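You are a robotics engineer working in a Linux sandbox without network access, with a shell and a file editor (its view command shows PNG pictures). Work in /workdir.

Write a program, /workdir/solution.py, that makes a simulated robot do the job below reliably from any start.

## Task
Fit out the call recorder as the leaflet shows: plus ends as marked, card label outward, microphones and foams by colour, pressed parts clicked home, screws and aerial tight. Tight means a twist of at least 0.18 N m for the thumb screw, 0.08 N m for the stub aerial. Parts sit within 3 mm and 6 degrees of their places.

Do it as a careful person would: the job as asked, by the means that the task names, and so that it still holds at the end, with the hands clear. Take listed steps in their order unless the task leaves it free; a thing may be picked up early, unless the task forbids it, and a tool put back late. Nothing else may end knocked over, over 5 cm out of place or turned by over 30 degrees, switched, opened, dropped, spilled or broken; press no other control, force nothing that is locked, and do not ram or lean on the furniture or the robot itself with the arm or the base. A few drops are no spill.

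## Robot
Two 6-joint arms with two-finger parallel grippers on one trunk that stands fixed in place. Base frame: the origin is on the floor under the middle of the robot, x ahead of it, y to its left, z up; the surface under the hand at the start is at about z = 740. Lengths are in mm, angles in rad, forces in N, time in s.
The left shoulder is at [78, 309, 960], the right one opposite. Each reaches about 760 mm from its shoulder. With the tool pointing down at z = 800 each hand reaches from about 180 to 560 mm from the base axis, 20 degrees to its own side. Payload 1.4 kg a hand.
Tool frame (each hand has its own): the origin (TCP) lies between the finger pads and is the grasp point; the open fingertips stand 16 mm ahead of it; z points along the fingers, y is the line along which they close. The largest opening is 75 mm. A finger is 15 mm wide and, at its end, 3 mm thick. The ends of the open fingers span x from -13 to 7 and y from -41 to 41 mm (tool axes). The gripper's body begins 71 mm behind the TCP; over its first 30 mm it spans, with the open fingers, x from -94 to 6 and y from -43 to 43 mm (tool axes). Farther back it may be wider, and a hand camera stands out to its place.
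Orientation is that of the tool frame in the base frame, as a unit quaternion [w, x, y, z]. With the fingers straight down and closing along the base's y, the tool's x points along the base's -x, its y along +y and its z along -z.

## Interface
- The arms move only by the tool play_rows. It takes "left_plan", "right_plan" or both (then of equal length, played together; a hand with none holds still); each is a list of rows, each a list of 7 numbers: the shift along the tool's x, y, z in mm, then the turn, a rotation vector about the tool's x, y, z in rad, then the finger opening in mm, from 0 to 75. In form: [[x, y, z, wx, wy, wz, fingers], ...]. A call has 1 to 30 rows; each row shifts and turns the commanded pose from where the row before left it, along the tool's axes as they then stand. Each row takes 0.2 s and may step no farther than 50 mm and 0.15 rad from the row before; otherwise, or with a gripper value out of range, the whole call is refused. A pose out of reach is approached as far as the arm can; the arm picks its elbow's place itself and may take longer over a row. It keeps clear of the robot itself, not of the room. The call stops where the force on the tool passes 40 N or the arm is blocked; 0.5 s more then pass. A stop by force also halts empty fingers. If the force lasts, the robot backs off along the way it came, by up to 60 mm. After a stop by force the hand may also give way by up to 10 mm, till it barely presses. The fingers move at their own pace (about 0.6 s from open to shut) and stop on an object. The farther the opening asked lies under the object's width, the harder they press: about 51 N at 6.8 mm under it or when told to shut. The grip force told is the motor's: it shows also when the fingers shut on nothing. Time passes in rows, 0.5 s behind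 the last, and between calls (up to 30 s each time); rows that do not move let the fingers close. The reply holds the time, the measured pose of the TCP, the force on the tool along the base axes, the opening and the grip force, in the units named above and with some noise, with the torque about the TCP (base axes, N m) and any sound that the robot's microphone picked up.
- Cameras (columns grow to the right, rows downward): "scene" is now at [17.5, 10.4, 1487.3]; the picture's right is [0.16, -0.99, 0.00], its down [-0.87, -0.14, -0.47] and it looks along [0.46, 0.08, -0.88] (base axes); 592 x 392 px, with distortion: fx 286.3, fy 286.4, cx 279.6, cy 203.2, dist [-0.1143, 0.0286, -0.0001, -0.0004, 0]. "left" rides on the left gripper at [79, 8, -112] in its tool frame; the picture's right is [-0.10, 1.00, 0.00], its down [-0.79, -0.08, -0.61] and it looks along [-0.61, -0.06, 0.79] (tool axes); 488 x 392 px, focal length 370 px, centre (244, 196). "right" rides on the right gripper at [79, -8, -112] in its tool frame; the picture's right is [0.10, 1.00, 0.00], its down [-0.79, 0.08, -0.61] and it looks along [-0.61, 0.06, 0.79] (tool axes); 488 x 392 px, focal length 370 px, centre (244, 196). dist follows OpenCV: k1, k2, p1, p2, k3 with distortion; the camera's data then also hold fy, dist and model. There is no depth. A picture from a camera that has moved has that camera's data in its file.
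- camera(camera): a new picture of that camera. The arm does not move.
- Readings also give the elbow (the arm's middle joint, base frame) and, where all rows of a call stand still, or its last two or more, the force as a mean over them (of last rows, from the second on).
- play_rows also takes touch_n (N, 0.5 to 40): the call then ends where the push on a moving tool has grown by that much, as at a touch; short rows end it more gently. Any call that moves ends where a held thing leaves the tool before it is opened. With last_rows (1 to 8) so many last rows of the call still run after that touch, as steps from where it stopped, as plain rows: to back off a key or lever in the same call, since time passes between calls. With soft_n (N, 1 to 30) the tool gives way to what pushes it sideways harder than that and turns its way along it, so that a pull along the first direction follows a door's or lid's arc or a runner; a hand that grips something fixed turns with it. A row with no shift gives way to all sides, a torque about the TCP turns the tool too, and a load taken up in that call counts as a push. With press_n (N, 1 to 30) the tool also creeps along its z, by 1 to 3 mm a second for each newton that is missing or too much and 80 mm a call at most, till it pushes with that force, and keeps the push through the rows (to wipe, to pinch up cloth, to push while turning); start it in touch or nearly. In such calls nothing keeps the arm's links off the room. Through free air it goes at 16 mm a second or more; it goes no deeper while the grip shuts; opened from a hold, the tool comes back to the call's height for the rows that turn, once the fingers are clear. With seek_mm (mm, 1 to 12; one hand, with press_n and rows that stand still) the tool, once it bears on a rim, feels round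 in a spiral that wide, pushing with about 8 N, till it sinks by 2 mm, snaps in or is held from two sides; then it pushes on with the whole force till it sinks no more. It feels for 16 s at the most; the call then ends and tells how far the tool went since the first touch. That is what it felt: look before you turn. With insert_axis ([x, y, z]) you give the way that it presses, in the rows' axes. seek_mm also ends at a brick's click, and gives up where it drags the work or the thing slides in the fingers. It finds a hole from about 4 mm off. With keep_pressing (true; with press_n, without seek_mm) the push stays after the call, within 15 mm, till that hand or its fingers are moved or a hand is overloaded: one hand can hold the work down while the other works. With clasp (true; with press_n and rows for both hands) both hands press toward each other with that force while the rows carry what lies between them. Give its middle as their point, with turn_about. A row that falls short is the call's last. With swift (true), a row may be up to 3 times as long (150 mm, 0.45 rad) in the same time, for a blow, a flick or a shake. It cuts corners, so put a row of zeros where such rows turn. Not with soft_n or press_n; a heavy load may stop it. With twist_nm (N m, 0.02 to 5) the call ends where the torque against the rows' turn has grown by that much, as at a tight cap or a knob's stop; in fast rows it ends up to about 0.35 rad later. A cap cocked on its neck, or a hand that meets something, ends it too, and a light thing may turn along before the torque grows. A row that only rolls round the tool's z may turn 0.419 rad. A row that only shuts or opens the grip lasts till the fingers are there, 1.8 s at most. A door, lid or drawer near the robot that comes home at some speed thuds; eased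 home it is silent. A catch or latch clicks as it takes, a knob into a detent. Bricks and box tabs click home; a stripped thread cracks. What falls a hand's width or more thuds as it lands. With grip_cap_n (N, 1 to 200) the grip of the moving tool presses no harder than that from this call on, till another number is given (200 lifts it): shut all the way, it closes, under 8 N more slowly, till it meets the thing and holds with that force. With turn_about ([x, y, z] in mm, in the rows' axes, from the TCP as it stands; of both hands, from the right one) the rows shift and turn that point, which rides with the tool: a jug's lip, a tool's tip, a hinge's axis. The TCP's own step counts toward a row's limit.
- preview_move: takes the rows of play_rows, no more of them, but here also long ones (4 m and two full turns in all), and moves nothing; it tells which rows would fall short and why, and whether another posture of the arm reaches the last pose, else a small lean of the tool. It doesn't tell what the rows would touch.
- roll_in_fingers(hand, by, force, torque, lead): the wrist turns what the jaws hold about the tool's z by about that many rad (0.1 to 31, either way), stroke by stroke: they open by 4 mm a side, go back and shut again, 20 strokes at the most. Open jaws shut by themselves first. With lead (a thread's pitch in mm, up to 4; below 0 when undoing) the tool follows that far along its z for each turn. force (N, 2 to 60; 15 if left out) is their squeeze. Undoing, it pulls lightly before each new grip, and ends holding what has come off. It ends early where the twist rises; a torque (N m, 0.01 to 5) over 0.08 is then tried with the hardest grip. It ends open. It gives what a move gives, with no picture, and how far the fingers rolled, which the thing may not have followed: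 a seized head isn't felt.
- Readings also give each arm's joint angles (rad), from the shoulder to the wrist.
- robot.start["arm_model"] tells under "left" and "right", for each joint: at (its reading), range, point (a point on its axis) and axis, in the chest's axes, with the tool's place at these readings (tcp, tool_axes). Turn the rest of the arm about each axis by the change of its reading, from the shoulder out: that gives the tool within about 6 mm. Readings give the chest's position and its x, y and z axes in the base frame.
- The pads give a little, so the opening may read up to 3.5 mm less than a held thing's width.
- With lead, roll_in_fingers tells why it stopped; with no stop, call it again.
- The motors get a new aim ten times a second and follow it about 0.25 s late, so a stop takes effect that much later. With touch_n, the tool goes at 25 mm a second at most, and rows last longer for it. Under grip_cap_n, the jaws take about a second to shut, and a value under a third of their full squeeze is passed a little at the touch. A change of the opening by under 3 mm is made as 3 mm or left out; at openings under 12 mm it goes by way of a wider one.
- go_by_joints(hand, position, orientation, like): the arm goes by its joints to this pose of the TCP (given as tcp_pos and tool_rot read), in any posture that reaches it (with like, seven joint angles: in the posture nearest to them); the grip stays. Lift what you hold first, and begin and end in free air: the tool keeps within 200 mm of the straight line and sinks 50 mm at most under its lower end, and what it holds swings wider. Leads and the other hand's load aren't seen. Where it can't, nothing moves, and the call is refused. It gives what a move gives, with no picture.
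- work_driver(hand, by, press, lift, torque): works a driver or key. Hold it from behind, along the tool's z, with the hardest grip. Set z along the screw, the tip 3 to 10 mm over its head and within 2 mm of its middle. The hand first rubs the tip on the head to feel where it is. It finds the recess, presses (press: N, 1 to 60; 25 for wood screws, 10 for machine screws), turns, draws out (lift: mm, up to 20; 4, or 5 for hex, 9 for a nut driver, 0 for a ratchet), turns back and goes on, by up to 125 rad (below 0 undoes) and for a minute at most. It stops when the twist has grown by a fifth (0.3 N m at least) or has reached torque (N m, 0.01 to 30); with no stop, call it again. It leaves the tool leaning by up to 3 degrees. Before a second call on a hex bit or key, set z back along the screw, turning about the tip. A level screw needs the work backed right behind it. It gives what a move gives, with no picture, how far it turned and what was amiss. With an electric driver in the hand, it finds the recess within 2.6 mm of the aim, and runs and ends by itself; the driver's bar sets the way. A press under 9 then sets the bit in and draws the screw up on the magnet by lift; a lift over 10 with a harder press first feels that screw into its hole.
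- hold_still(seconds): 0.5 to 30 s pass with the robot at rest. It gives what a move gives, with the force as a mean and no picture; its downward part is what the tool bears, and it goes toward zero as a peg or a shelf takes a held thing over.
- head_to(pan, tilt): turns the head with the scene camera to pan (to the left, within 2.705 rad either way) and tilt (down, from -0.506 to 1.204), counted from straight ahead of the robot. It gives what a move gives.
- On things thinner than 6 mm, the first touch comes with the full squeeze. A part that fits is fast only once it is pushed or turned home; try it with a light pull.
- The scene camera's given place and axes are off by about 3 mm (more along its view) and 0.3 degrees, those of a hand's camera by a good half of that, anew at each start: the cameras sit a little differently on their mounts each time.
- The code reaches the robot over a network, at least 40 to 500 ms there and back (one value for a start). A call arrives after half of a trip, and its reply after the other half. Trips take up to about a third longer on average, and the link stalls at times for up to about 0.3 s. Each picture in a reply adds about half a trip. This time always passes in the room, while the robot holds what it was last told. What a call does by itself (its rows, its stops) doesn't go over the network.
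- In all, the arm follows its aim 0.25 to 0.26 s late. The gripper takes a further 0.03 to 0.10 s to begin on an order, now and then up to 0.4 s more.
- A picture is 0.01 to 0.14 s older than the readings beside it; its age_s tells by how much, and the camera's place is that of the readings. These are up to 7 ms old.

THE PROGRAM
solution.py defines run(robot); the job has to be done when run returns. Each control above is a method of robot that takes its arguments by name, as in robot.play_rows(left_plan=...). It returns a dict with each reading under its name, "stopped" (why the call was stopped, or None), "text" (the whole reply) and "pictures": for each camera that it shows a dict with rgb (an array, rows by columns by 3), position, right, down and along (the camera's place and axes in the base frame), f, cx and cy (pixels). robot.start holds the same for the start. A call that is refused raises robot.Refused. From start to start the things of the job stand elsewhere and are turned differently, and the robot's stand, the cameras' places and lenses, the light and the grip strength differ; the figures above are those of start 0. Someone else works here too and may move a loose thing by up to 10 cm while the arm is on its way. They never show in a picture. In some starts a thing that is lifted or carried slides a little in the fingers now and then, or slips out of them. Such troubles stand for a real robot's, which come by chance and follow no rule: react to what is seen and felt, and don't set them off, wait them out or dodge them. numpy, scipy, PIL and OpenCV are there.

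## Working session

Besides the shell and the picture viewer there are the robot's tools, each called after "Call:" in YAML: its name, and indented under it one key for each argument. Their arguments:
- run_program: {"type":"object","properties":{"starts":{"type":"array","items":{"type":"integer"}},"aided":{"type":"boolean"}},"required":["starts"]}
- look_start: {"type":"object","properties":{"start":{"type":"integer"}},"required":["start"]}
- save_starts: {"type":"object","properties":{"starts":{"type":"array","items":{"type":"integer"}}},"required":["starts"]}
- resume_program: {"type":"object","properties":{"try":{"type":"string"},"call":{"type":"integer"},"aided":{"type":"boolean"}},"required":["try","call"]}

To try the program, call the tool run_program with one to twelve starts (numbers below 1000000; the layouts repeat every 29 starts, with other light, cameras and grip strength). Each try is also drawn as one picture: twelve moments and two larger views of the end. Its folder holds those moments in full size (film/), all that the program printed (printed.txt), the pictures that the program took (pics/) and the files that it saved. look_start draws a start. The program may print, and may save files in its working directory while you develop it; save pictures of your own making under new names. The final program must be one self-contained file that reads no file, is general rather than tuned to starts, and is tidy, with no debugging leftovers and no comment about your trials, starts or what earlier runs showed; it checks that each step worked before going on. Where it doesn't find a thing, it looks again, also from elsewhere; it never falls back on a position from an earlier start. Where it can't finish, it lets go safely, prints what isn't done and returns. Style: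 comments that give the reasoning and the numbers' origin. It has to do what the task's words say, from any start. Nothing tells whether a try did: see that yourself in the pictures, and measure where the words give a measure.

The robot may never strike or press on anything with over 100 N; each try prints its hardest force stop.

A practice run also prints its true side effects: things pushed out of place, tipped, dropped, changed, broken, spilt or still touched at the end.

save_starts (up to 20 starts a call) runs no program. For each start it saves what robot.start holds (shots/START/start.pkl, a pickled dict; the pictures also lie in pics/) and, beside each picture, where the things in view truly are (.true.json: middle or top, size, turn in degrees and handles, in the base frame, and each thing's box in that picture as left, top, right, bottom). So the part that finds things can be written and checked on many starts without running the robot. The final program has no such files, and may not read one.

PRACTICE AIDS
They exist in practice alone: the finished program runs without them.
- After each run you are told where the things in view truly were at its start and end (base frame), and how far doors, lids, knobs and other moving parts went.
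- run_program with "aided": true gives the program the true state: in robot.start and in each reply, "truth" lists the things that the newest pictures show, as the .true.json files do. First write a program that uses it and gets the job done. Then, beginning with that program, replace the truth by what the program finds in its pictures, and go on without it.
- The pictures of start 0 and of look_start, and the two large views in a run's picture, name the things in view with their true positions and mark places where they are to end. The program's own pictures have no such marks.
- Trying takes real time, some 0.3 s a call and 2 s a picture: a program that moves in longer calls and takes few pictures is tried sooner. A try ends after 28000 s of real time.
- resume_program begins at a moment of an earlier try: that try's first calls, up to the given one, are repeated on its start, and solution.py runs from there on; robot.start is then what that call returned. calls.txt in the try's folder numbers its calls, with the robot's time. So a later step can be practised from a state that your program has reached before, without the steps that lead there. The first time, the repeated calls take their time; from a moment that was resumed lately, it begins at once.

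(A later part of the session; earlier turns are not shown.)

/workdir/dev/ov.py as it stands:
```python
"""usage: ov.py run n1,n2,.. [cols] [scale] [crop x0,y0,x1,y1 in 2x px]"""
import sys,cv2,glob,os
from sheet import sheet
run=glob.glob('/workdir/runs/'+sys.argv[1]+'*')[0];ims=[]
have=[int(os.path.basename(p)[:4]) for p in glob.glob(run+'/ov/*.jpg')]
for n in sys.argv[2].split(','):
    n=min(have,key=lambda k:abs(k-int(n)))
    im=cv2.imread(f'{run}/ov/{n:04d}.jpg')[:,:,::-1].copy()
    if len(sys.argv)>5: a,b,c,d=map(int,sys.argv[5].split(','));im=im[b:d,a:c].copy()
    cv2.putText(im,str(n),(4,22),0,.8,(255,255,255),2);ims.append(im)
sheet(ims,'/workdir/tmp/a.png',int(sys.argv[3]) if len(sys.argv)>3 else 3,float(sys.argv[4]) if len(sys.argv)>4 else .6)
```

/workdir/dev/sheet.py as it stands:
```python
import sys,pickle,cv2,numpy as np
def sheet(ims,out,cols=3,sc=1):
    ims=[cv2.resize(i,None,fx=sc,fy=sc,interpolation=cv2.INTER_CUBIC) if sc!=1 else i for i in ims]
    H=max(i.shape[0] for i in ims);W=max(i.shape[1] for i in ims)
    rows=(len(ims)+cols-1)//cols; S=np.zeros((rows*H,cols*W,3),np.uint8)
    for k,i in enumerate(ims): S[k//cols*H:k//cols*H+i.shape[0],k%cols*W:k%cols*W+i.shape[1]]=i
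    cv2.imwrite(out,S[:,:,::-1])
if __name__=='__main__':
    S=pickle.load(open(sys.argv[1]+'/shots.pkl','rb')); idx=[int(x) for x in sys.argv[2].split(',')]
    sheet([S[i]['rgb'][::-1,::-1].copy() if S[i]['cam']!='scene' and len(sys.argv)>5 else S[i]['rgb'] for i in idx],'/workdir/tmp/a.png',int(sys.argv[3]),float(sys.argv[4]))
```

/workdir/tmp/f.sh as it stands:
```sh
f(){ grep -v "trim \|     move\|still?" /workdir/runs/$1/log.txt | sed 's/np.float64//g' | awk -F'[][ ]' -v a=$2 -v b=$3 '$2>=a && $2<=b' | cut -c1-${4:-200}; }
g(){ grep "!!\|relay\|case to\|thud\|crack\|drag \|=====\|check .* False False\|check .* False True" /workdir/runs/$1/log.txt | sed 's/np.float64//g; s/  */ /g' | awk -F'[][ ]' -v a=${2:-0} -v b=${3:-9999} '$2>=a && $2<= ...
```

```bash
cd /workdir && . tmp/f.sh; f 032_start80 173 236 200; python dev/ov.py 032_start80 179,190,200,211 2 0.6
```

```text
[173 342] study True [-0.12  0.86 -0.86  0.02  0.01  0.01] [-0.01  0.02  1.  ] card:[-8.4 -2.7  1.7] case:[-8.2 -2.5  1.5] [330.0, -57.0, 762.0] yaw 166.0 tilt 1 ov/0173.jpg
[173 342] check card True True 1 True [ 0.63 -0.86  0.02] [330.0, -57.0, 762.0] yaw 166.0 tilt 1 [382.0, -118.0, 764.0] yaw 165.0 tilt 0
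[173 342] advance drier
[173 342] advance lid
[173 342] advance thumb screw
[173 342] advance thumb screw
[173 342] advance aerial
[173 342] advance red microphone
[173 342] relay red microphone right 10.5 [320.    47.48 752.25] [ 0.    1.   -0.07]
[179 366] look right [('red microphone', 0.0, (1.0))] ov/0179.jpg
[179 366] !! Trying again: the red microphone is not where it was
[182 371] advance red microphone
[186 381] inspect right [ 595.93 -346.72  749.97] doubt: ['leaflet'] ov/0186.jpg
[186 381] relay red microphone right 11.6 [343.   103.   752.25] [-0.71 -0.71 -0.07]
[190 392] look right [('red microphone', 0.0, (1.0))] ov/0190.jpg
[190 392] !! Trying again: the red microphone is not where it was
[193 398] advance red microphone
[196 406] inspect right [ 595.89 -347.08  750.5 ] doubt: ['leaflet'] ov/0196.jpg
[196 406] relay red microphone right 12.5 [320.    47.48 752.25] [ 0.    1.   -0.07]
[200 420] look right [('red microphone', 0.0, (1.0))] ov/0200.jpg
[200 420] !! Trying again: the red microphone is not where it was
[203 425] advance red microphone
[206 430] inspect right [ 595.94 -346.79  750.32] doubt: ['leaflet'] ov/0206.jpg
[206 430] relay red microphone right 13.1 [343.   103.   752.25] [-0.71 -0.71 -0.07]
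[211 448] look right [('red microphone', 0.0, (0.98))] ov/0211.jpg
[211 448] !! Trying again: the red microphone is not where it was
[214 453] advance red microphone
[219 460] inspect right [ 596.36 -346.98  750.37] doubt: ['leaflet'] ov/0219.jpg
[219 460] relay red microphone right 13.3 [297.    63.   752.25] [ 0.71 -0.71 -0.07]
[223 471] look right [('red microphone', (0.55), (1.0))] ov/0223.jpg
[227 476] look right [('red microphone', (0.58), (1.0))] ov/0227.jpg
```

View /workdir/tmp/a.png

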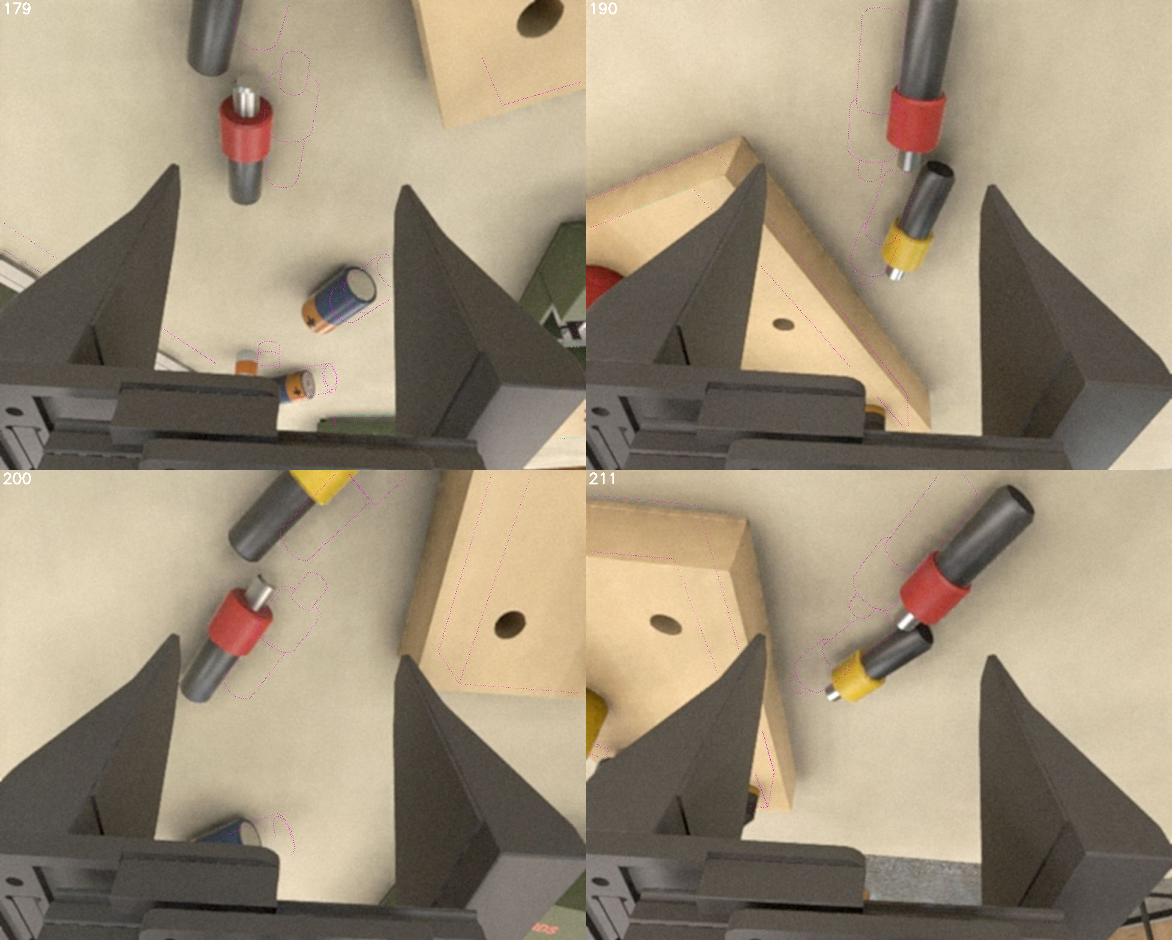

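```bash
cd /workdir && cat tmp/t4.py; sed -n 1,250p dev/p4_arm.py
```

```text
import sys,glob; sys.path.insert(0,'/workdir/dev')
from hx import *
d=sys.argv[1];lo,hi=int(sys.argv[2]),int(sys.argv[3])
for p in sorted(glob.glob(f'runs/{d}/ov/*.pkl')):
    n=int(p[-8:-4])
    if not lo<=n<=hi: continue
    v=pickle.load(open(p,'rb'));out=[]
    for t in v['truth'] or []:
        for name,T in v['things'].items():
            k={'case':CASE,'lid':LID,'block':BLOCK,'board':BOARD}.get(name)
            if k and name in t['name']: out.append(f"{name}{(apply(T,k.middle)-t['centre']).round(0)}")
    print(n,v['cam'],v['pose'][:3,3].round(0),*out)
for p in sorted(glob.glob(f'runs/{d}/state/*.pkl')):
    if lo<=int(p[-8:-4])<=hi:
        h=load(p)
        for a in h.world.arms: print(p[-8:-4],a.name,(a.error[:6]*1e3).round(0),a.error[6:9].round(1),(a.error[9:12]*1e3).round(0),'sd',(np.sqrt(np.diag(h.world.belief.cov)[a.slot][:6])*1e3).round(0))
from p3_vision import *


def log(*a):  # DEV
    pass  # DEV


# --------------------------------------------------------------------- arm
# Joint angles q are counted from the posture with the upper arm upright and
# the tool straight down; the lengths are those of robot.start["arm_model"].
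HALF = np.pi / 2
LOW = np.array([-2.58, -1.536, 0.035 - HALF, -1.536 - HALF, -1.536, -2.059])
HIGH = np.array([2.58, 2.059, 3.054 - HALF, 1.536 - HALF, 1.536, 2.059])
LINKS = [(Z, (0, 0, 0)), (Y, (20, 0, 0)), (Y, (0, 0, 264)), (Y, (245, 0, 60)), (X, (0, 0, -74)), (Z, (0, 0, 0))]
DOWN = turn(np.pi * Y)
FLANGE = DOWN @ shift(44, 0, 166.3)
FOREARM, BEND = np.hypot(245, 60), np.arctan2(245, 60)
# The hand cameras' mean places on the tool; each start's own is measured.
MOUNT = {"left": shift(78.55, 8.07, -110.89) @ turn((-0.4940, -0.5450, 1.6024)),
         "right": shift(79.19, -7.81, -111.47) @ turn((-0.5327, -0.4831, 1.4159))}
# Measured on the joints: stiffness in N mm / rad; the lag behind the command that
# friction causes, its scatter, and half the play between motor and link, in rad.
STIFF = np.array([80, 80, 80, 10, 10, 10]) * 1e3
DRAG = np.array([5.5, 19, 14, 12, 12, 10]) * 1e-3
SCATTER = np.array([2.2, 5, 5, 4, 3.5, 3.5]) * 1e-3
PLAY = np.array([3, 0, 0, 0, 1.5, 1.5]) * 1e-3
# What a fit of joint offsets and the foot's place leaves over, in mm and rad.
STRAY = np.repeat([0.9, 0.0045], 3)
ROW_GRAIN = np.repeat([0.1, np.radians(0.01)], 3)       # the steps in which rows are taken
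JOINT_SETS = [np.flatnonzero([k >> j & 1 for j in range(6)]) for k in range(1, 64)]


def chain(q):
    """The six joints' frames and the tool's, seen from the arm's foot."""
    frames, T = [], np.eye(4)
    for (axis, offset), angle in zip(LINKS, q):
        step = turn(axis * angle)
        step[:3, 3] = offset
        T = T @ step
        frames.append(T)
    return frames + [T @ FLANGE]


def angles(T):
    """The inverse of chain() with the elbow up; None out of reach."""
    wrist = T[:3, 3] - T[:3, :3] @ (44, 0, 166.3)
    swing = np.arctan2(wrist[1], wrist[0])
    M = (turn(-swing * Z) @ T @ DOWN)[:3, :3]
    pitch = np.arctan2(M[0, 2], M[2, 2])
    x, z = np.hypot(*wrist[:2]) - 20 + 74 * np.sin(pitch), wrist[2] + 74 * np.cos(pitch)
    cos = (x * x + z * z - 264 ** 2 - FOREARM ** 2) / (2 * 264 * FOREARM)
    if abs(cos) > 1:
        return None
    elbow = np.arccos(cos)
    shoulder = np.arctan2(x, z) - np.arctan2(FOREARM * np.sin(elbow), 264 + FOREARM * cos)
    return np.array([swing, shoulder, elbow - BEND, pitch - shoulder - elbow + BEND,
                     np.arcsin(min(max(-M[1, 2], -1), 1)), np.arctan2(M[1, 0], M[1, 1])])


def slack(q):
    """How far a posture is from the joints' ends and from the stretched elbow."""
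    return float(min((q - LOW).min(), (HIGH - q).min(), 0.35 * (q[2] + BEND - 0.12)))


def jacobian(frames, point):
    """Shift of a point, and the turn, for each joint (base axes)."""
    axes = np.array([F[:3, :3] @ axis for F, (axis, _) in zip(frames, LINKS)])
    return np.vstack([np.cross(axes, point - np.array([F[:3, 3] for F in frames[:6]])).T, axes.T])


def finger_balls():
    """Balls (x, y, z, radius) that fill the finger on the +y side when shut."""
    balls = []
    for z in (14.8, 10, 5, 0, -6, -13, -21, -30, -40, -50, -60):
        far, inner, outer = (np.interp(z, SECTIONS[:, 0], SECTIONS[:, k]) for k in (1, 2, 3))
        r = (outer - inner) / 2
        balls += [(x, inner + r, z, r) for x in np.linspace(far + r, 6.4 - r, int((6.4 - far) / (4 + r)) + 1)]
    return np.array(balls)


FINGER = finger_balls()
PALM = np.array([(x, y, -86, 15) for x in (-79, -56, -33, -9) for y in (-29, -10, 10, 29)]
                + [(x, y, z, 4) for x in (-90, 2) for y in np.linspace(-40, 40, 7) for z in (-75, -97)]
                + [(x, y, z, r) for x, z, r in ((-86, -67, 7), (-74, -56, 6)) for y in np.linspace(-36, 36, 7)]     # a rack
                + [(-44, 0, z, 34) for z in (-115, -140, -166)]
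                + [(x, 0, -124, 10) for x in range(-5, 80, 14)]       # the camera's stalk
                + [(86, 0, -122, 26)], float)                         # the camera, on either hand


def hand_balls(opening):
    finger = FINGER + (0, opening / 2, 0, 0)
    return np.vstack([finger, finger * (1, -1, 1, 1), PALM])


def moved(T, balls):
    return np.c_[apply(T, balls[:, :3]), balls[:, 3]]


def read_pose(reply, name):
    T = shift(reply[name + "_tcp_pos"])
    T[:3, :3] = Rotation.from_quat(np.roll(reply[name + "_tool_rot"], -1)).as_matrix()
    return T


def camera_pose(picture):
    return frame(picture["right"], picture["along"], picture["position"])


class Obstacles:
    """Boxes and cylinders, as (pose, half sizes, is round), and the table."""

    def __init__(self, solids, balls=None):
        self.poses = np.array([s[0] for s in solids]).reshape(-1, 4, 4)
        self.half = np.array([s[1] for s in solids], float).reshape(-1, 3)
        self.round = np.array([s[2] for s in solids], bool)
        self.span = np.einsum("kij,kj->ki", np.abs(self.poses[:, :3, :3]), self.half)
        self.balls = balls      # the other arm

    def distances(self, balls, far=30.0, table=True):
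        """Each ball's distance from the nearest obstacle, `far` at most."""
        p, r = balls[:, :3], balls[:, 3]
        out = np.minimum(p[:, 2] - TABLE, far + r) if table else far + r
        close = (np.abs(p[:, None] - self.poses[:, :3, 3]) < self.span + (r + far)[:, None, None]).all(-1)
        i, k = np.nonzero(close)
        local = np.abs(np.einsum("ni,nij->nj", p[i] - self.poses[k, :3, 3], self.poses[k, :3, :3]))
        local[:, 0] = np.where(self.round[k], np.hypot(local[:, 0], local[:, 1]), local[:, 0])
        local[self.round[k], 1] = -1e3
        d = local - self.half[k]
        np.minimum.at(out, i, np.sqrt((np.maximum(d, 0) ** 2).sum(1)) + np.minimum(d.max(1, initial=-1e3), 0))
        if self.balls is not None:
            # The robot keeps its arms apart by itself; 20 mm more spares it that.
            big = np.flatnonzero(r > 12)
            apart = np.linalg.norm(p[big, None] - self.balls[:, :3], axis=-1) - self.balls[:, 3]
            out[big] = np.minimum(out[big], apart.min(1) - 20)
        return out - r

    def clearance(self, balls, **options):
        return float(self.distances(balls, **options).min())


class Belief:
    """A Kalman filter over the errors of arms, cameras and things. Each look
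    ties a thing to a camera, and so mends both by what is least sure."""

    def __init__(self):
        self.cov, self.nodes = np.zeros((0, 0)), []

    def add(self, node, spread):
        node.slot = slice(len(self.cov), len(self.cov) + len(spread))
        self.cov = np.pad(self.cov, (0, len(spread)))
        self.nodes.append(node)
        self.reset(node.slot, spread)

    def reset(self, slot, spread):
        self.cov[slot] = self.cov[:, slot] = 0
        self.loosen(slot, spread)

    def loosen(self, slot, spread):
        self.cov[slot, slot] += np.diag(np.square(spread))

    def update(self, A, S, x, C):
        """A maps the errors to a motion of covariance S, which was found to be x with covariance C."""
        K = self.cov @ A.T @ np.linalg.inv(S)
        self.cov -= K @ (S - C) @ K.T
        self.cov = (self.cov + self.cov.T) / 2
        for node in self.nodes:
            node.correct(K[node.slot] @ x)


class Body:
    """A thing or the head's camera. It lies at `local` on its parent: the
    base (None), another thing or a hand."""

    def __init__(self, belief, name, kind=None):
        self.belief, self.name, self.kind = belief, name, kind
        self.parent, self.local = None, np.eye(4)
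        self.known = self.sure = self.fitted = False        # sure: a hand's camera has seen it there
        self.unseen = None      # which spots of the table are still to be searched for it
        self.perch = None       # a place where it may turn up, though it can't rest on any top there
        belief.add(self, np.zeros(6))

    @property
    def base(self):
        return np.eye(4) if self.parent is None else self.parent.pose

    @property
    def pose(self):
        return self.base @ self.local

    @property
    def centre(self):
        return apply(self.pose, self.kind.middle if self.kind else np.zeros(3))

    @property
    def item(self):
        return self.kind.mesh, self.pose

    def rides(self, other):
        return self.parent is other or (isinstance(self.parent, Body) and self.parent.rides(other))

    def put(self, pose, spread, parent=None):
        """Sets the pose, with its scatter in the parent's axes."""
        self.parent, self.known = parent, True
        self.local = inv(self.base) @ pose
        self.belief.reset(self.slot, spread)

    def motion(self, point):
        """How each error of the filter moves a point of this body."""
        A = np.zeros((6, len(self.belief.cov))) if self.parent is None else self.parent.motion(point)
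        A[:, self.slot] = lever(self.base, self.centre, point)
        return A

    def correct(self, x):
        self.local = about(apply(self.local, self.kind.middle if self.kind else np.zeros(3)), x) @ self.local


class Arm:
    """One arm. All poses are true ones: the readings' errors (an offset on each
    joint, a misplaced foot and a stray rest at the tool) are measured by eye."""

    def __init__(self, robot, belief, name):
        self.robot, self.belief, self.name = robot, belief, name
        self.side = 1 if name == "left" else -1
        self.stand = shift(60, 300 * self.side, 960)
        self.error = np.zeros(18)
        # The fingertips are off by 2 to 6 degrees but by some mm only, so the wrist errs most and the foot makes up for it.
        belief.add(self, np.r_[[0.015] * 3, [0.05] * 3, 12, 8, 8, [0.01] * 3, STRAY])
        self.correct(self.error)
        self.mount = MOUNT[name]
        self.q = np.zeros(6)
        self.drag, self.bias = DRAG.copy(), np.zeros(6)     # each joint's lag is learnt: bias +- drag
        self.heard = ""
        self.load, self.load_at = np.zeros(3), np.zeros(3)      # the force it is to exert, and where on the tool
        self.take(robot.start)
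        self.grip = min(self.width, 75)
        self.start_anew()

    def start_anew(self):
        """Takes the commanded joint angles, and the pose that the rows add up to, from the readings."""
        self.aim, self.sent = self.motors.copy(), chain(self.motors)[-1]

    def correct(self, x):
        self.error = self.error + x
        self.foot, self.stray = self.stand @ nudge(self.error[6:12]), nudge(self.error[12:])

    def motion(self, point):
        frames, A = self.frames(self.q), np.zeros((6, len(self.belief.cov)))
        A[:, self.slot] = np.hstack([jacobian(frames, point), lever(self.foot, self.foot[:3, 3], point),
                                     lever(frames[-1], frames[-1][:3, 3], point)])
        return A
```

```bash
cd /workdir && python tmp/t4.py 032_start80 0 600 2>&1 | cut -c1-260 | head -40; . tmp/f.sh; f 032_start80 0 60 200
```

```text
6 head [  22.   -0. 1490.] case[-1.  1. -0.] lid[-3. -0.  0.] block[-1.  2. -4.]
9 right [ 303. -225. 1076.] case[-3. -0. -0.] lid[-4. -1.  0.] block[-4.  1. -4.]
14 left [ 568.  379. 1028.] case[-2. -2. -0.] lid[-2. -2.  0.] board[-1. -1.  1.]
19 right [ 313. -407. 1055.] case[-2. -3. -0.] lid[-2. -4.  0.] block[-3. -3. -4.]
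22 right [ 521. -493. 1047.] case[-2. -3.  0.] lid[-2. -4.  0.] block[-2. -4. -4.]
25 right [ 372.   28. 1050.] case[-2. -3. -0.] lid[-2. -4.  0.] board[-2. -2.  1.]
28 right [ 611. -266. 1021.] case[-1. -2.  0.] lid[-0. -2.  0.]
31 right [ 221. -667. 1063.] case[-2. -2.  0.] lid[-0. -2.  0.] block[-2. -3. -4.]
35 left [ 270.  261. 1064.] case[-1. -2.  0.] lid[ 1. -2.  0.] board[-1. -1.  1.]
40 right [ 311. -209.  933.] case[-7. -3.  0.] lid[ 1. -2.  0.] block[-1. -3. -4.]
43 right [ 306. -212.  914.] case[-7. -4.  0.] lid[ 1. -2.  0.] block[-1. -3. -4.]
51 right [ 244. -154.  933.] case[-7. -1.  4.] lid[ 1. -2.  0.] block[-1. -4. -4.]
60 right [ 240. -158.  937.] case[-9. -1.  4.] lid[ 1. -3.  1.] block[-2. -5. -4.]
65 left [412. 127. 938.] case[-9. -2.  4.] lid[ 1. -3.  1.] board[-1. -2.  1.]
70 left [409. 127. 918.] case[-9. -2.  4.] lid[ 1. -3.  0.] board[-1. -2.  1.]
82 right [ 375.  -17. 1064.] case[-9. -2.  4.] lid[ 1. -3.  0.] board[-3. -4.  1.]
89 left [221. -12. 929.] case[-9. -2.  2.] lid[-2. -2.  0.] board[-5. -3.  1.]
93 left [227. -26. 903.] case[-8. -2.  2.] lid[-2. -1.  0.] board[-5. -3.  1.]
127 right [ 259.  -11. 1028.] case[-8. -2.  2.] lid[-2. -1.  0.] board[-5. -3.  1.]
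132 left [224. -11. 922.] case[-8. -2.  2.] lid[-3. -1.  0.] board[-5. -2.  1.]
136 left [225. -28. 902.] case[-8. -2.  1.] lid[-3. -1.  0.] board[-5. -2.  1.]
170 left [241. -31. 936.] case[-8. -3.  2.] lid[-3. -1.  0.] board[-5. -2.  1.]
173 left [292. 132. 908.] case[-8. -3.  2.] lid[-3. -1.  0.] board[-5. -2.  1.]
179 right [ 544. -453.  898.] case[-8. -3.  2.] lid[-3. -1.  0.] block[-5. -6. -4.]
186 right [ 524. -183. 1034.] case[-8. -3.  2.] lid[-3. -1.  0.] block[-5. -6. -4.]
190 right [ 629. -276.  911.] case[-8. -3.  2.] lid[-3. -1.  0.] block[-5. -6. -4.]
196 right [ 358. -342.  992.] case[-8. -3.  2.] lid[-3. -1.  0.] block[-5. -6. -4.]
200 right [ 598. -428.  928.] case[-8. -3.  2.] lid[-3. -1.  0.] block[-5. -6. -4.]
206 right [ 524. -495. 1046.] case[-8. -3.  2.] lid[-3. -1.  0.] block[-4. -5. -4.]
211 right [ 583. -238.  888.] case[-8. -3.  2.] lid[-3. -1.  0.] block[-4. -5. -4.]
219 right [ 526. -183. 1036.] case[-8. -2.  2.] lid[-3. -1.  0.] block[-4. -5. -4.]
223 right [ 606. -318.  937.] case[-8. -3.  2.] lid[-3. -1.  0.] block[-4. -5. -4.]
227 right [ 616. -311.  917.] case[-8. -3.  2.] lid[-3. -1.  0.] block[-4. -5. -4.]
241 right [ 618. -311.  931.] case[-8. -3.  2.] lid[-3. -1.  0.] block[-4. -5. -4.]
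245 right [355.  23. 938.] case[-8. -3.  1.] lid[-3. -1.  0.] board[-5. -2.  1.]
253 right [349.  17. 930.] case[-10.  -4.   1.] lid[-5. -1.  0.] board[-8. -3.  1.]
257 right [323.  30. 937.] case[-10.  -3.   1.] lid[-5. -1.  0.] board[-8. -3.  1.]
261 right [335.  31. 924.] case[-10.  -3.   1.] lid[-5. -1.  0.] board[-8. -3.  1.]
268 right [335.  30. 940.] case[-10.  -3.   1.] lid[-5. -1.  0.] board[-8. -3.  1.]
271 right [ 369. -334.  835.] case[-10.  -3.   1.] lid[-5. -1.  0.] block[-5. -6. -4.]
[6 10] ink [np.float32(40.07087), np.float32(25.91581)]
[6 10] survey ov/0006.jpg
[9 21] inspect right [ 432.73 -152.47  764.  ] doubt: ['lid', 'block', 'leaflet', 'red foam', 'yellow foam', 'red microphone', 'yellow microphone', 'cell 1', 'cell 2', 'cell 4', 'aerial', 'screw 1', '
[14 40] inspect left [695.68 199.15 760.5 ] doubt: ['block', 'leaflet', 'red foam', 'yellow foam', 'red microphone', 'yellow microphone', 'cell 1', 'cell 2', 'cell 4', 'aerial', 'screw 1', 'screw 2', 
[19 55] inspect right [ 461.14 -457.33  755.  ] doubt: ['leaflet', 'red microphone', 'cell 1', 'cell 2', 'cell 4', 'screw 1', 'card', 'drier'] ov/0019.jpg
[22 63] inspect right [ 594.09 -343.62  750.  ] doubt: ['leaflet', 'cell 1', 'cell 4', 'screw 1', 'card', 'drier'] ov/0022.jpg
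[25 70] inspect right [252.69 132.41 753.  ] doubt: ['leaflet', 'cell 4', 'screw 1', 'card', 'drier'] ov/0025.jpg
[28 76] inspect right [695.74 -71.14 753.  ] doubt: ['leaflet', 'screw 1', 'card'] ov/0028.jpg
[31 83] inspect right [ 305.02 -534.61  762.9 ] doubt: ['leaflet', 'card'] ov/0031.jpg
[35 96] inspect left [415.2  209.13 764.61] doubt: ['leaflet'] ov/0035.jpg
[35 96] case: staying 2.77 best [(1.5), (1.6), (1.6)]
[35 96] case to [ 370. -125.] 2.88 right 45 [-0. -0. -1.] []
[40 113] look right [('case', (0.61), (0.66))] ov/0040.jpg
[43 116] look right [('case', (0.6), (0.56))] ov/0043.jpg
[46 122] at grip 14 [-0.01  0.66 -0.87 -0.    0.    0.  ]
[47 123] shut 45.0 57.0
[48 126] lifted [ 2.33 -0.33  5.71  0.    0.01 -0.01]
[51 130] look right [('case', (0.59), (0.46))] ov/0051.jpg
[53 134] down [-1.32  4.71 -2.81 -0.02 -0.01 -0.  ] [0.9, -1.3, -2.6]
[60 144] look right [('case', (0.6), (0.66))] ov/0060.jpg
[60 144] case: staying -0.71 best [(1.5), (1.6), (1.6)]
[60 144] advance cell
[60 144] advance cell
[60 144] advance cell
[60 144] advance cell
[60 144] advance card
[60 144] ===== card card left 2.7 [-0.02  0.   -1.  ] [415.0, 210.0, 765.0] yaw -88.0 tilt 0
```

```bash
cd /workdir && sed -n 250,440p dev/p4_arm.py; cat dev/rv.py
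```

```text
        return A

    def take(self, reply):
        s, a = self.side, np.radians(np.degrees(reply[self.name + "_joint angles"]).round(1))
        self.weigh(np.array([-s * a[0], a[1], a[3] - HALF, a[4] - HALF, s * (a[5] - HALF), s * a[6]]),
                   read_pose(reply, self.name))
        self.width = reply[self.name + "_grip_width"]
        self.reply = reply

    def weigh(self, q, read):
        """The angles come in steps of 0.1 degrees (0.6 mrad of error), the tool's
        place to 0.1 mm and its turn to 0.8 mrad; all are weighed together."""
        frames = [self.stand @ F for F in chain(q)]
        T = frames[-1]
        J, noise = jacobian(frames, T[:3, 3]), np.diag((np.repeat([0.1, 8e-4], 3) / 6e-4) ** 2)
        self.motors = q + J.T @ np.linalg.solve(J @ J.T + noise, np.r_[(read - T)[:3, 3], rotvec(read @ inv(T))])
        q = np.clip(self.q, self.motors - PLAY, self.motors + PLAY)
        # The stray error and the bias belong to a posture, so they fade as the arm moves on.
        keep, part = np.exp(-norm(q - self.q) / 0.7), slice(self.slot.stop - 6, self.slot.stop)
        self.belief.cov[part] *= keep
        self.belief.cov[:, part] *= keep
        self.belief.loosen(part, STRAY * np.sqrt(1 - keep ** 2))
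        self.correct(np.r_[np.zeros(12), (keep - 1) * self.error[12:]])
        self.q, self.bias = q, self.bias * keep

    def frames(self, q):
        frames = [self.foot @ F for F in chain(q + self.error[:6])]
        return frames[:6] + [frames[6] @ self.stray]

    @property
    def pose(self):
        return self.frames(self.q)[-1]

    @property
    def told(self):
        """The tool's pose as the robot itself reckons it."""
        return self.stand @ chain(self.motors)[-1]

    def solve(self, T, margin=0.07):
        """The readings that put the tool at T, if it can go there."""
        q = angles(inv(self.foot) @ T @ inv(self.stray))
        if q is None or slack(q) < margin or slack(q - self.error[:6]) < margin:
            return None
        return q - self.error[:6]

    def balls(self, q, hand):
        """The arm as balls, given those that ride on the tool."""
        frames = self.frames(q)
        shoulder, elbow, wrist, bend = (frames[k][:3, 3] for k in (1, 2, 3, 4))
        along = np.linspace(0.2, 1, 5)[:, None]
        links = np.vstack([shoulder + (elbow - shoulder) * along, elbow + (wrist - elbow) * along,
                           bend + 40 * frames[3][:3, 0]])
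        return np.vstack([moved(frames[-1], hand), np.c_[links, np.full(len(links), 46)]])

    def play(self, aims, **options):
        """Sends commanded joint angles as rows, cut to the rows' limits."""
        rows, last = [], self.aim
        for aim in aims:
            # A command beyond the joints' ends would be cut short, and the count of rows lost.
            aim = np.clip(aim, np.maximum(LOW + 0.01, [-9, -9, 0.1 - BEND, -9, -9, -9]), HIGH - 0.01)
            n = int(np.abs(aim - last).max() / 0.14) + 1
            while True:
                poses = [chain(last + (aim - last) * k / n)[-1] for k in range(1, n + 1)]
                if all(norm(s[:3]) < 48 and norm(s[3:]) < 0.145 for s in map(gap, [self.sent] + poses, poses)):
                    break
                n += 1
            for T in poses:
                # The robot rounds each row. What is lost so goes into the next one, lest it add up.
                row = np.rint(gap(self.sent, T) / ROW_GRAIN) * ROW_GRAIN
                rows.append([*map(float, row), float(self.grip)])
                self.sent = self.sent @ nudge(row)
            last = aim
        self.aim = last.copy()
        for k in range(0, len(rows), 30):
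            self.take(self.robot.play_rows(**{self.name + "_plan": rows[k:k + 30]}, **options))
            self.heard += self.reply["text"]
            if self.reply["stopped"]:
                self.start_anew()       # as the robot does after a stop
                return False
            if "out of reach" in self.reply["text"]:
                self.resync()
                self.reply["stopped"] = "a row fell short"
                return False
        return True

    def resync(self):
        """Rows are relative, so where the command isn't known it is set anew."""
        T = self.told
        try:
            reply = self.robot.go_by_joints(hand=self.name, position=T[:3, 3].tolist(), like=self.reply[self.name + "_joint angles"],
                                            orientation=np.roll(Rotation.from_matrix(T[:3, :3]).as_quat(), 1).tolist())
        except self.robot.Refused:
            return      # too near to the trunk or the other arm; the next time will do
        self.start_anew()
        self.take(reply)

    def sag(self, q):
        """What the command must lead by, friction aside, for the joints to bear the load."""
        frames = self.frames(q)
        return self.bias + self.load @ jacobian(frames, apply(frames[-1], self.load_at))[:3] / STIFF

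    def follow(self, path, rest=2, **options):
        """Goes along joint angles, leading each joint by its friction."""
        aims, last, full = [], self.q, self.drag + PLAY
        lead = np.clip(self.aim - self.q - self.sag(self.q), -full, full)
        for q in path:
            lead = np.where(np.abs(q - last) > 1e-3, np.sign(q - last) * full, lead)
            aims.append(q + lead + self.sag(q))
            last = q
        return self.play(aims + aims[-1:] * rest, **options)

    def step(self, joints, moves, rows=1):
        """Moves these joints alone. The others are eased toward the middle of their friction, which holds them."""
        sag, shares = self.sag(self.q), np.minimum(np.arange(1, rows + 3) / rows, 1)[:, None]
        aims = np.tile(self.motors + sag + np.clip(self.aim - self.motors - sag, -0.4 * self.drag, 0.4 * self.drag), (rows + 2, 1))
        aims[:, joints] = (self.q + sag)[joints] + shares * moves + np.sign(moves) * (self.drag + PLAY)[joints]
        return self.play(aims)

    def trim(self, tip, goal, within, tries=8, drift=(0, 0)):
        """Brings the tool's point `tip` to where it is at the pose `goal`, within so much sideways
        (of a line that drifts by `drift` for each mm down), in height, in tilt and in yaw. The joints
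        stick and slip, so each try moves only those that will do and that scatter least.
        Returns the last miss, in units of `within`."""
        scale = np.eye(6)
        scale[:2, 2] = drift
        scale /= np.array(within)[[0, 0, 1, 2, 2, 3], None]

        def size(e):
            return max(norm(e[:2]), abs(e[2]), norm(e[3:5]), abs(e[5]))

        stuck = 0
        for k in range(tries + 1):
            frames = self.frames(self.q)
            point = apply(frames[-1], tip)
            miss = scale @ np.r_[apply(goal, tip) - point, rotvec(goal @ inv(frames[-1]))]
            log("   trim", miss / np.diag(scale) * (1, 1, 1, 1e3, 1e3, 1e3), self.bias * 1e3)  # DEV
            if size(miss) < 1 or k == tries:
                break
            J, options = scale @ jacobian(frames, point), []
            for joints in JOINT_SETS:
                moves = np.linalg.lstsq(J[:, joints], miss, rcond=None)[0]
                rest = size(miss - J[:, joints] @ moves)
                options.append((30 * max(rest - 0.8, 0) + rest + norm(J[:, joints] * SCATTER[joints]) + 5 * norm(moves), joints, moves))
            _, joints, moves = min(options, key=lambda o: o[0])
            log("     move", joints + 1, moves * 1e3)  # DEV
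            before, ways = self.motors, np.sign(moves)
            if np.abs(moves).max() > 0.15 or stuck > 2 or not self.step(joints, moves):
                break
            # A hand that stays far off, try after try, rests on something.
            stuck = stuck + 1 if norm(self.motors - before) < 0.15 * norm(moves) and norm(moves) > 0.012 else 0
            late = (self.aim - self.motors - self.sag(self.q))[joints] - ways * self.drag[joints]
            late = np.clip(late + 4e-3 * ways * (np.abs(self.motors - before)[joints] < 1e-3), -0.01, 0.01)
            self.bias[joints] = np.clip(self.bias[joints] + 0.35 * late, -0.035, 0.035)      # more than that is a touch
            self.drag[joints] = np.clip(self.drag[joints] + 0.12 * ways * late, 0.6 * DRAG[joints], 1.5 * DRAG[joints])
        return size(miss)

    def arc(self, tip):
        """Where the point `tip` goes, and the shoulder's turn, for each mm that the shoulder alone lowers it."""
        frames = self.frames(self.q)
        way = jacobian(frames, apply(frames[-1], tip))[:3, 1]
        return way / -way[2], 1 / -way[2]

    def dip(self, tip, depth):
        """Lowers the hand, 5 mm a row, by the shoulder alone, which keeps the other joints where they were trimmed."""
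        return self.step([1], np.array([depth * self.arc(tip)[1]]), 1 + int(max(depth, 0) / 5))

    def unload(self):
        """Draws the shoulder up by less than its friction: the hand stays, but presses with some 1.5 N only."""
        return self.play([self.motors + self.sag(self.q) - self.drag * [0, 0.6, 0, 0, 0, 0]] * 3)

    def bear(self, tip, q, forces):
        """Stays at the angles q and pushes down at `tip` with each force in turn. Every joint
        gets just the lead that its share of the force needs, so nothing is shoved sideways."""
        frames = self.frames(q)
        share = -jacobian(frames, apply(frames[-1], tip))[2] / STIFF
        return self.play([q + self.sag(q) + share * f + np.clip(share * f, -DRAG, DRAG) * [0, 1, 1, 0, 0, 0] for f in forces])

    def line(self, T, step=15.0):
        """Joint angles along the straight way to T; None if it leaves the reach."""
        start = self.pose
        way = gap(start, T)
        n = int(max(norm(way[:3]) / step, norm(way[3:]) / min(step / 70, 0.08))) + 1
        path = [self.solve(start @ nudge(way * k / n), 0.02) for k in range(1, n + 1)]
        return None if any(q is None for q in path) else path

    def set_grip(self, opening, **options):
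        self.grip = opening
        return self.play([self.aim], **options)
"""dev: rebuild saved views"""
from hx import *
import glob
from sheet import sheet
def view_of(run,n):
    d=glob.glob('/workdir/runs/'+run+'*')[0]
    have=[int(os.path.basename(p)[:4]) for p in glob.glob(d+'/ov/*.pkl')];n=min(have,key=lambda k:abs(k-n))
    P=pickle.load(open(f'{d}/ov/{n:04d}.pkl','rb'))
    v=View(cv2.imdecode(P['raw'],1).astype(np.float32),P['f'],P['centre'],P['pose']);v.develop(P['gain'])
    if P['cam']!='head':
        k=int(P['cam']=='right');v.robot=[(m,inv(P['mounts'][k])@T) for m,T in hand_meshes(1-2*k,P['widths'][k])];P['tool']=P['pose']@inv(P['mounts'][k])
    return v,P
KIND=dict(case=CASE,lid=LID,board=BOARD,block=BLOCK,leaflet=LEAFLET,cell=CELL,aerial=AERIAL,screw=SCREW,card=CARD,drier=DRIER)
def kind_of(name):
    a=name.split();return KIND.get(a[0]) or (FOAMS if a[1]=='foam' else MICROPHONES)[a[0]]
def show(v,items,crop=110,sc=3):
    im=cv2.resize((255*np.clip(v.rgb/230,0,1)**.8).astype(np.uint8),None,fx=sc,fy=sc,interpolation=cv2.INTER_CUBIC)
    o=Outline(v,items,0);o.search(3);ww=o.match(np.zeros(o.count),.8)[1]
    for uv,k in zip(o.uv,ww):
        u,w=np.rint((uv+.5)*sc-.5).astype(int);im[max(w,0):w+2,max(u,0):u+2]=(0,255,255) if k>.5 else (255,0,255)
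    c=np.clip(o.uv.mean(0),crop/2,v.size-crop/2)*sc;a=(c-crop*sc/2).astype(int)
    return im[a[1]:a[1]+crop*sc,a[0]:a[0]+crop*sc].copy()
def tryfit(v,P,name,pose,spread,axes=None):
    k=kind_of(name);others=[(kind_of(n).mesh,T) for n,T in P['things'].items() if n!=name];c=apply(pose,k.middle)
    L=np.eye(6)
    if axes is not None: L[:3,:3]=L[3:,3:]=axes[:3,:3]
    r=fit(v,[(k.mesh,pose)],others,c,L@np.diag(np.square(spread))@L.T+np.diag([.2,.2,.2,1e-4,1e-4,1e-4]))
    if r is None: return None
    T=about(c,r[0])@pose
    return r[1],r[3],T,[(k.mesh,T)]+others,L.T@r[0]
```

```bash
cd /workdir && sed -n '/^class Outline/,/^class Clues/p' dev/p3_vision.py
```

```text
class Outline:
    """Points on the edges of items[index] that a view should show, each with
    the colour step that is to be expected across it."""

    def __init__(self, view, items, index, margin=12, most=450):
        self.view = view
        mesh, pose = items[index]
        local = inv(view.pose) @ pose
        P = apply(local, mesh.points)
        front = (mesh.normal @ local[:3, :3].T * P[mesh.start[:-1]]).sum(1) < 0
        a, b = front[mesh.sides].T
        shown = ((a != b) | (mesh.sharp & a)) & (P[mesh.edge, 2].min(1) > 10)
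        ends, uv = mesh.edge[shown], view.pixels(P)
        span = uv[ends[:, 1]] - uv[ends[:, 0]]
        length = np.clip(np.linalg.norm(span, axis=1), mesh.stub, 600) + 1e-6
        total = np.r_[0, np.cumsum(length)]
        along = np.arange(0.7, total[-1], np.clip(total[-1] / 1500, 1.5, 3))
        k = np.searchsorted(total, along) - 1
        share = ((along - total[k]) / length[k])[:, None]
        self.normal = unit(span[k]) @ [[0, 1], [-1, 0]]
        self.shiny = (mesh.colour[mesh.sides[shown][k]] == STEEL).all(1)
        self.points = (1 - share) * mesh.points[ends[k, 0]] + share * mesh.points[ends[k, 1]]
        seen = apply(local, self.points)
        self.uv = view.pixels(seen)

        drawing = Drawing(view, items, view.window(mesh, pose, margin + 4))
        across = self.uv[:, None] + self.normal[:, None] * np.array([-1.6, 1.6])[:, None]
        tones = drawing.read(drawing.rgb, across) @ OPPONENT.T
        # Shade can undo a small step in brightness, so there the colour counts the more.
        self.stress = np.ones((len(tones), 3), np.float32)
        self.stress[:, 0] = np.clip(np.abs(tones[:, 1, 0] - tones[:, 0, 0]) / (0.42 * tones[..., 0].mean(1)), 0.45, 1) ** 2
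        self.step = (tones[:, 1] - tones[:, 0]) * self.stress
        self.stress[self.shiny], self.step[self.shiny] = 1, (40, 0, 0)
        owner = drawing.read(drawing.owner, across)
        hidden = cv2.dilate((drawing.owner == -2).astype(np.uint8), np.ones((5, 5), np.uint8))
        keep = np.flatnonzero(
            (drawing.read(drawing.near, across).min(1) * (seen[:, 2] - 2.5) < 1) & (owner == index).any(1)
            & (np.linalg.norm(self.step, axis=1) > 12) & (drawing.read(hidden, self.uv) == 0)
            & ((self.uv > 3) & (self.uv < view.size - 4)).all(1) & (pixel(view.blind, self.uv) == 0))
        if len(keep) > most:
            keep = keep[np.linspace(0, len(keep) - 1, most).astype(int)]
        for name in ("shiny", "normal", "points", "uv", "step", "stress"):
            setattr(self, name, getattr(self, name)[keep])
        self.count = len(keep)

    def slide(self, reach, best=3):
        """The likeliest shifts in the picture, within `reach` px, of the outline as a whole."""
        pick = np.s_[::max(1, self.count // 160)]
        stride = 1.0 if reach <= 10 else 2.0
        line = np.arange(-reach, reach + 0.1, stride)
        shifts = np.stack(np.meshgrid(line, line), -1).reshape(-1, 2)
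        soft = cv2.GaussianBlur(self.view.tones, (0, 0), 0.6 * stride)
        at = self.uv[pick] + shifts[:, None]
        a, b = (sample(soft, at + s * stride * self.normal[pick]) for s in (-1.1, 1.1))
        score = likeness((b - a) * self.stress[pick], self.step[pick], (a + b)[..., 0] / 2 * self.stress[pick, 0], self.shiny[pick])
        score = score.mean(1).reshape(len(line), -1)
        peaks = np.flatnonzero(score >= cv2.dilate(score, np.ones((5, 5), np.uint8)))
        peaks = peaks[np.argsort(-score.ravel()[peaks])[:best]]
        return [(float(score.ravel()[k]), shifts[k]) for k in peaks]

    def search(self, reach):
        """Finds up to four edges across each point, to a fraction of a pixel."""
        s = np.arange(-reach - 1.5, reach + 1.6, 0.5)
        at = self.uv[:, None] + self.normal[:, None] * s[:, None]
        side = self.normal[:, None, ::-1] * (0.8, -0.8)
        line = sum(sample(self.view.tones, at + k * side) for k in (-1, 0, 1)) / 3 * self.stress[:, None]
        steps, s = line[:, 4:] - line[:, :-4], s[2:-2]
        shiny = self.shiny[:, None]
        rise = np.where(shiny, np.linalg.norm(steps, axis=-1), (steps * unit(self.step)[:, None]).sum(-1))
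        left, mid, right = rise[:, :-2], rise[:, 1:-1], rise[:, 2:]
        quality = likeness(steps, self.step[:, None], line[:, 2:-2, 0], shiny)[:, 1:-1] * ((mid >= left) & (mid > right))
        exact = s[1:-1] + 0.25 * (right - left) / np.maximum(2 * mid - left - right, 1e-6)
        top = np.argsort(-quality, axis=1)[:, :4]
        self.quality = np.take_along_axis(quality, top, 1)
        self.found = np.clip(np.take_along_axis(exact, top, 1), -reach - 1, reach + 1)

    def offsets(self, local):
        return ((self.view.pixels(apply(local, self.points)) - self.uv) * self.normal).sum(1)

    def match(self, offsets, blur):
        """Each point's miss in px and its weight, taking edges within about `blur` px."""
        miss = offsets[:, None] - self.found
        w = self.quality * np.exp(-0.5 * (miss / blur) ** 2)
        total = w.sum(1) + 1e-9
        return (w * miss).sum(1) / total, total / (total + 0.25)

    def support(self, offsets):
        """The share of the outline that lies on a fitting edge."""
        miss = offsets[:, None] - self.found
        return float((self.quality * np.exp(-0.5 * (miss / 1.1) ** 2)).max(1).mean())


STEPS = np.diag(np.repeat([1e-3, 1e-5], 3))       # for derivatives by differences


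def settle(outline, place, x, prior, blurs):
    """Least squares on edges. place(x) is the outline's pose in the camera's
    frame; x is drawn toward zero with the information matrix `prior`.
    Returns x, the outline's support and the information that it adds."""
    for k, blur in enumerate(blurs):
        now = outline.offsets(place(x))
        if k % 3 == 0:
            J = np.array([(outline.offsets(place(x + d)) - now) / d.sum() for d in STEPS]).T
        miss, weight = outline.match(now, blur)
        # Neighbouring points err together, so each counts for less than its own 0.3 px.
        weight = weight / (1.0 + blur ** 2)
        H = J.T @ (J * weight[:, None])
        x = x - np.linalg.solve(H + prior, J.T @ (weight * miss) + prior @ x)
    return x, outline.support(outline.offsets(place(x))), H


WIDE = (3.5, 3, 2.5, 2, 1.6, 1.3, 1, 1, 0.8)
NARROW = (1.5, 1.2, 1, 0.8, 0.7, 0.7)


def fit(view, moving, others, centre, cov):
    """Moves the first of the items `moving` about `centre` onto the picture's edges, given
    the covariance of that motion; the rest ride on it. Returns as settle()
    does, and the number of the outline's points; or None."""
    pose, back = moving[0][1], inv(view.pose)
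    prior = np.linalg.inv(cov)

    def place(x):
        return back @ about(centre, x) @ pose

    def outline(x, margin=12):
        return Outline(view, [(mesh, about(centre, x) @ T) for mesh, T in moving] + others, 0, margin)

    first = outline(np.zeros(6))
    if first.count < 12:
        return None
    # First the outline is slid about as a whole, also turned a little round the line of sight.
    middle = apply(pose, first.points).mean(0)
    J = np.array([(view.project(apply(about(centre, d), middle)) - view.project(middle)) / 1e-4
                  for d in np.eye(6) * 1e-4]).T
    reach = int(np.clip(3 * np.sqrt(np.linalg.eigvalsh(J @ cov @ J.T)[-1]), 4, 72))
    gain = cov @ J.T @ np.linalg.inv(J @ cov @ J.T + np.eye(2) * 0.25)
    ray = np.r_[0, 0, 0, unit(middle - view.pose[:3, 3])]
    roll = cov @ ray / np.sqrt(ray @ cov @ ray)
    roll -= gain @ J @ roll
    starts = []
    for k in (0, -1.3, 1.3) if abs(roll @ ray) * norm(first.uv.std(0)) > 2.5 else (0,):
        shape = outline(k * roll) if k else first
        if shape.count >= 12:
            starts += [(score * np.exp(-0.01 * (x @ prior @ x)), x) for score, d in shape.slide(reach, 2)
                       for x in [k * roll + gain @ d]]
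    starts.sort(key=lambda s: -s[0])
    best = None
    for score, x in starts[:3]:
        if score < 0.75 * starts[0][0]:
            break
        for blurs, span in ((WIDE, 7), (WIDE[3:], 4), (NARROW, 3))[int(reach <= 8):]:
            shape = outline(x, span)
            if shape.count < 12:
                break
            shape.search(span)
            x, support, H = settle(shape, place, x, prior, blurs)
        else:
            if best is None or support > best[1]:
                best = x, support, H, shape.count
    return best


def misfit(rgb, paint, blur=0.06):
    """How badly a paint explains each pixel. Shade dims a paint; gloss, and
    blur by about the share `blur`, mix the colour of table or wood into it."""
    own, mat = PAINTS[paint], PAINTS[MAT]
    share, spread, mixed = {MAT: (0.95, 0.13, 0), WOOD: (0.9, 0.17, 0), WHITE: (0.85, 0.15, 0.03)}.get(paint, (0.78, 0.2, blur))
    ways = np.array([own * spread, mat * (mixed + 0.02), (PAINTS[WOOD] - mat) * mixed * 1.5])
    cov = ways.T @ ways + np.eye(3) * 3.5 ** 2
    d = (rgb - (share * own + mixed * mat)) @ np.linalg.cholesky(np.linalg.inv(cov)).astype(np.float32)
    return np.log1p(np.minimum(np.einsum("...i,...i", d, d), 50) / 3) + np.float32(np.log(np.linalg.det(cov) / 2e5) / 6)


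class Clues:
```

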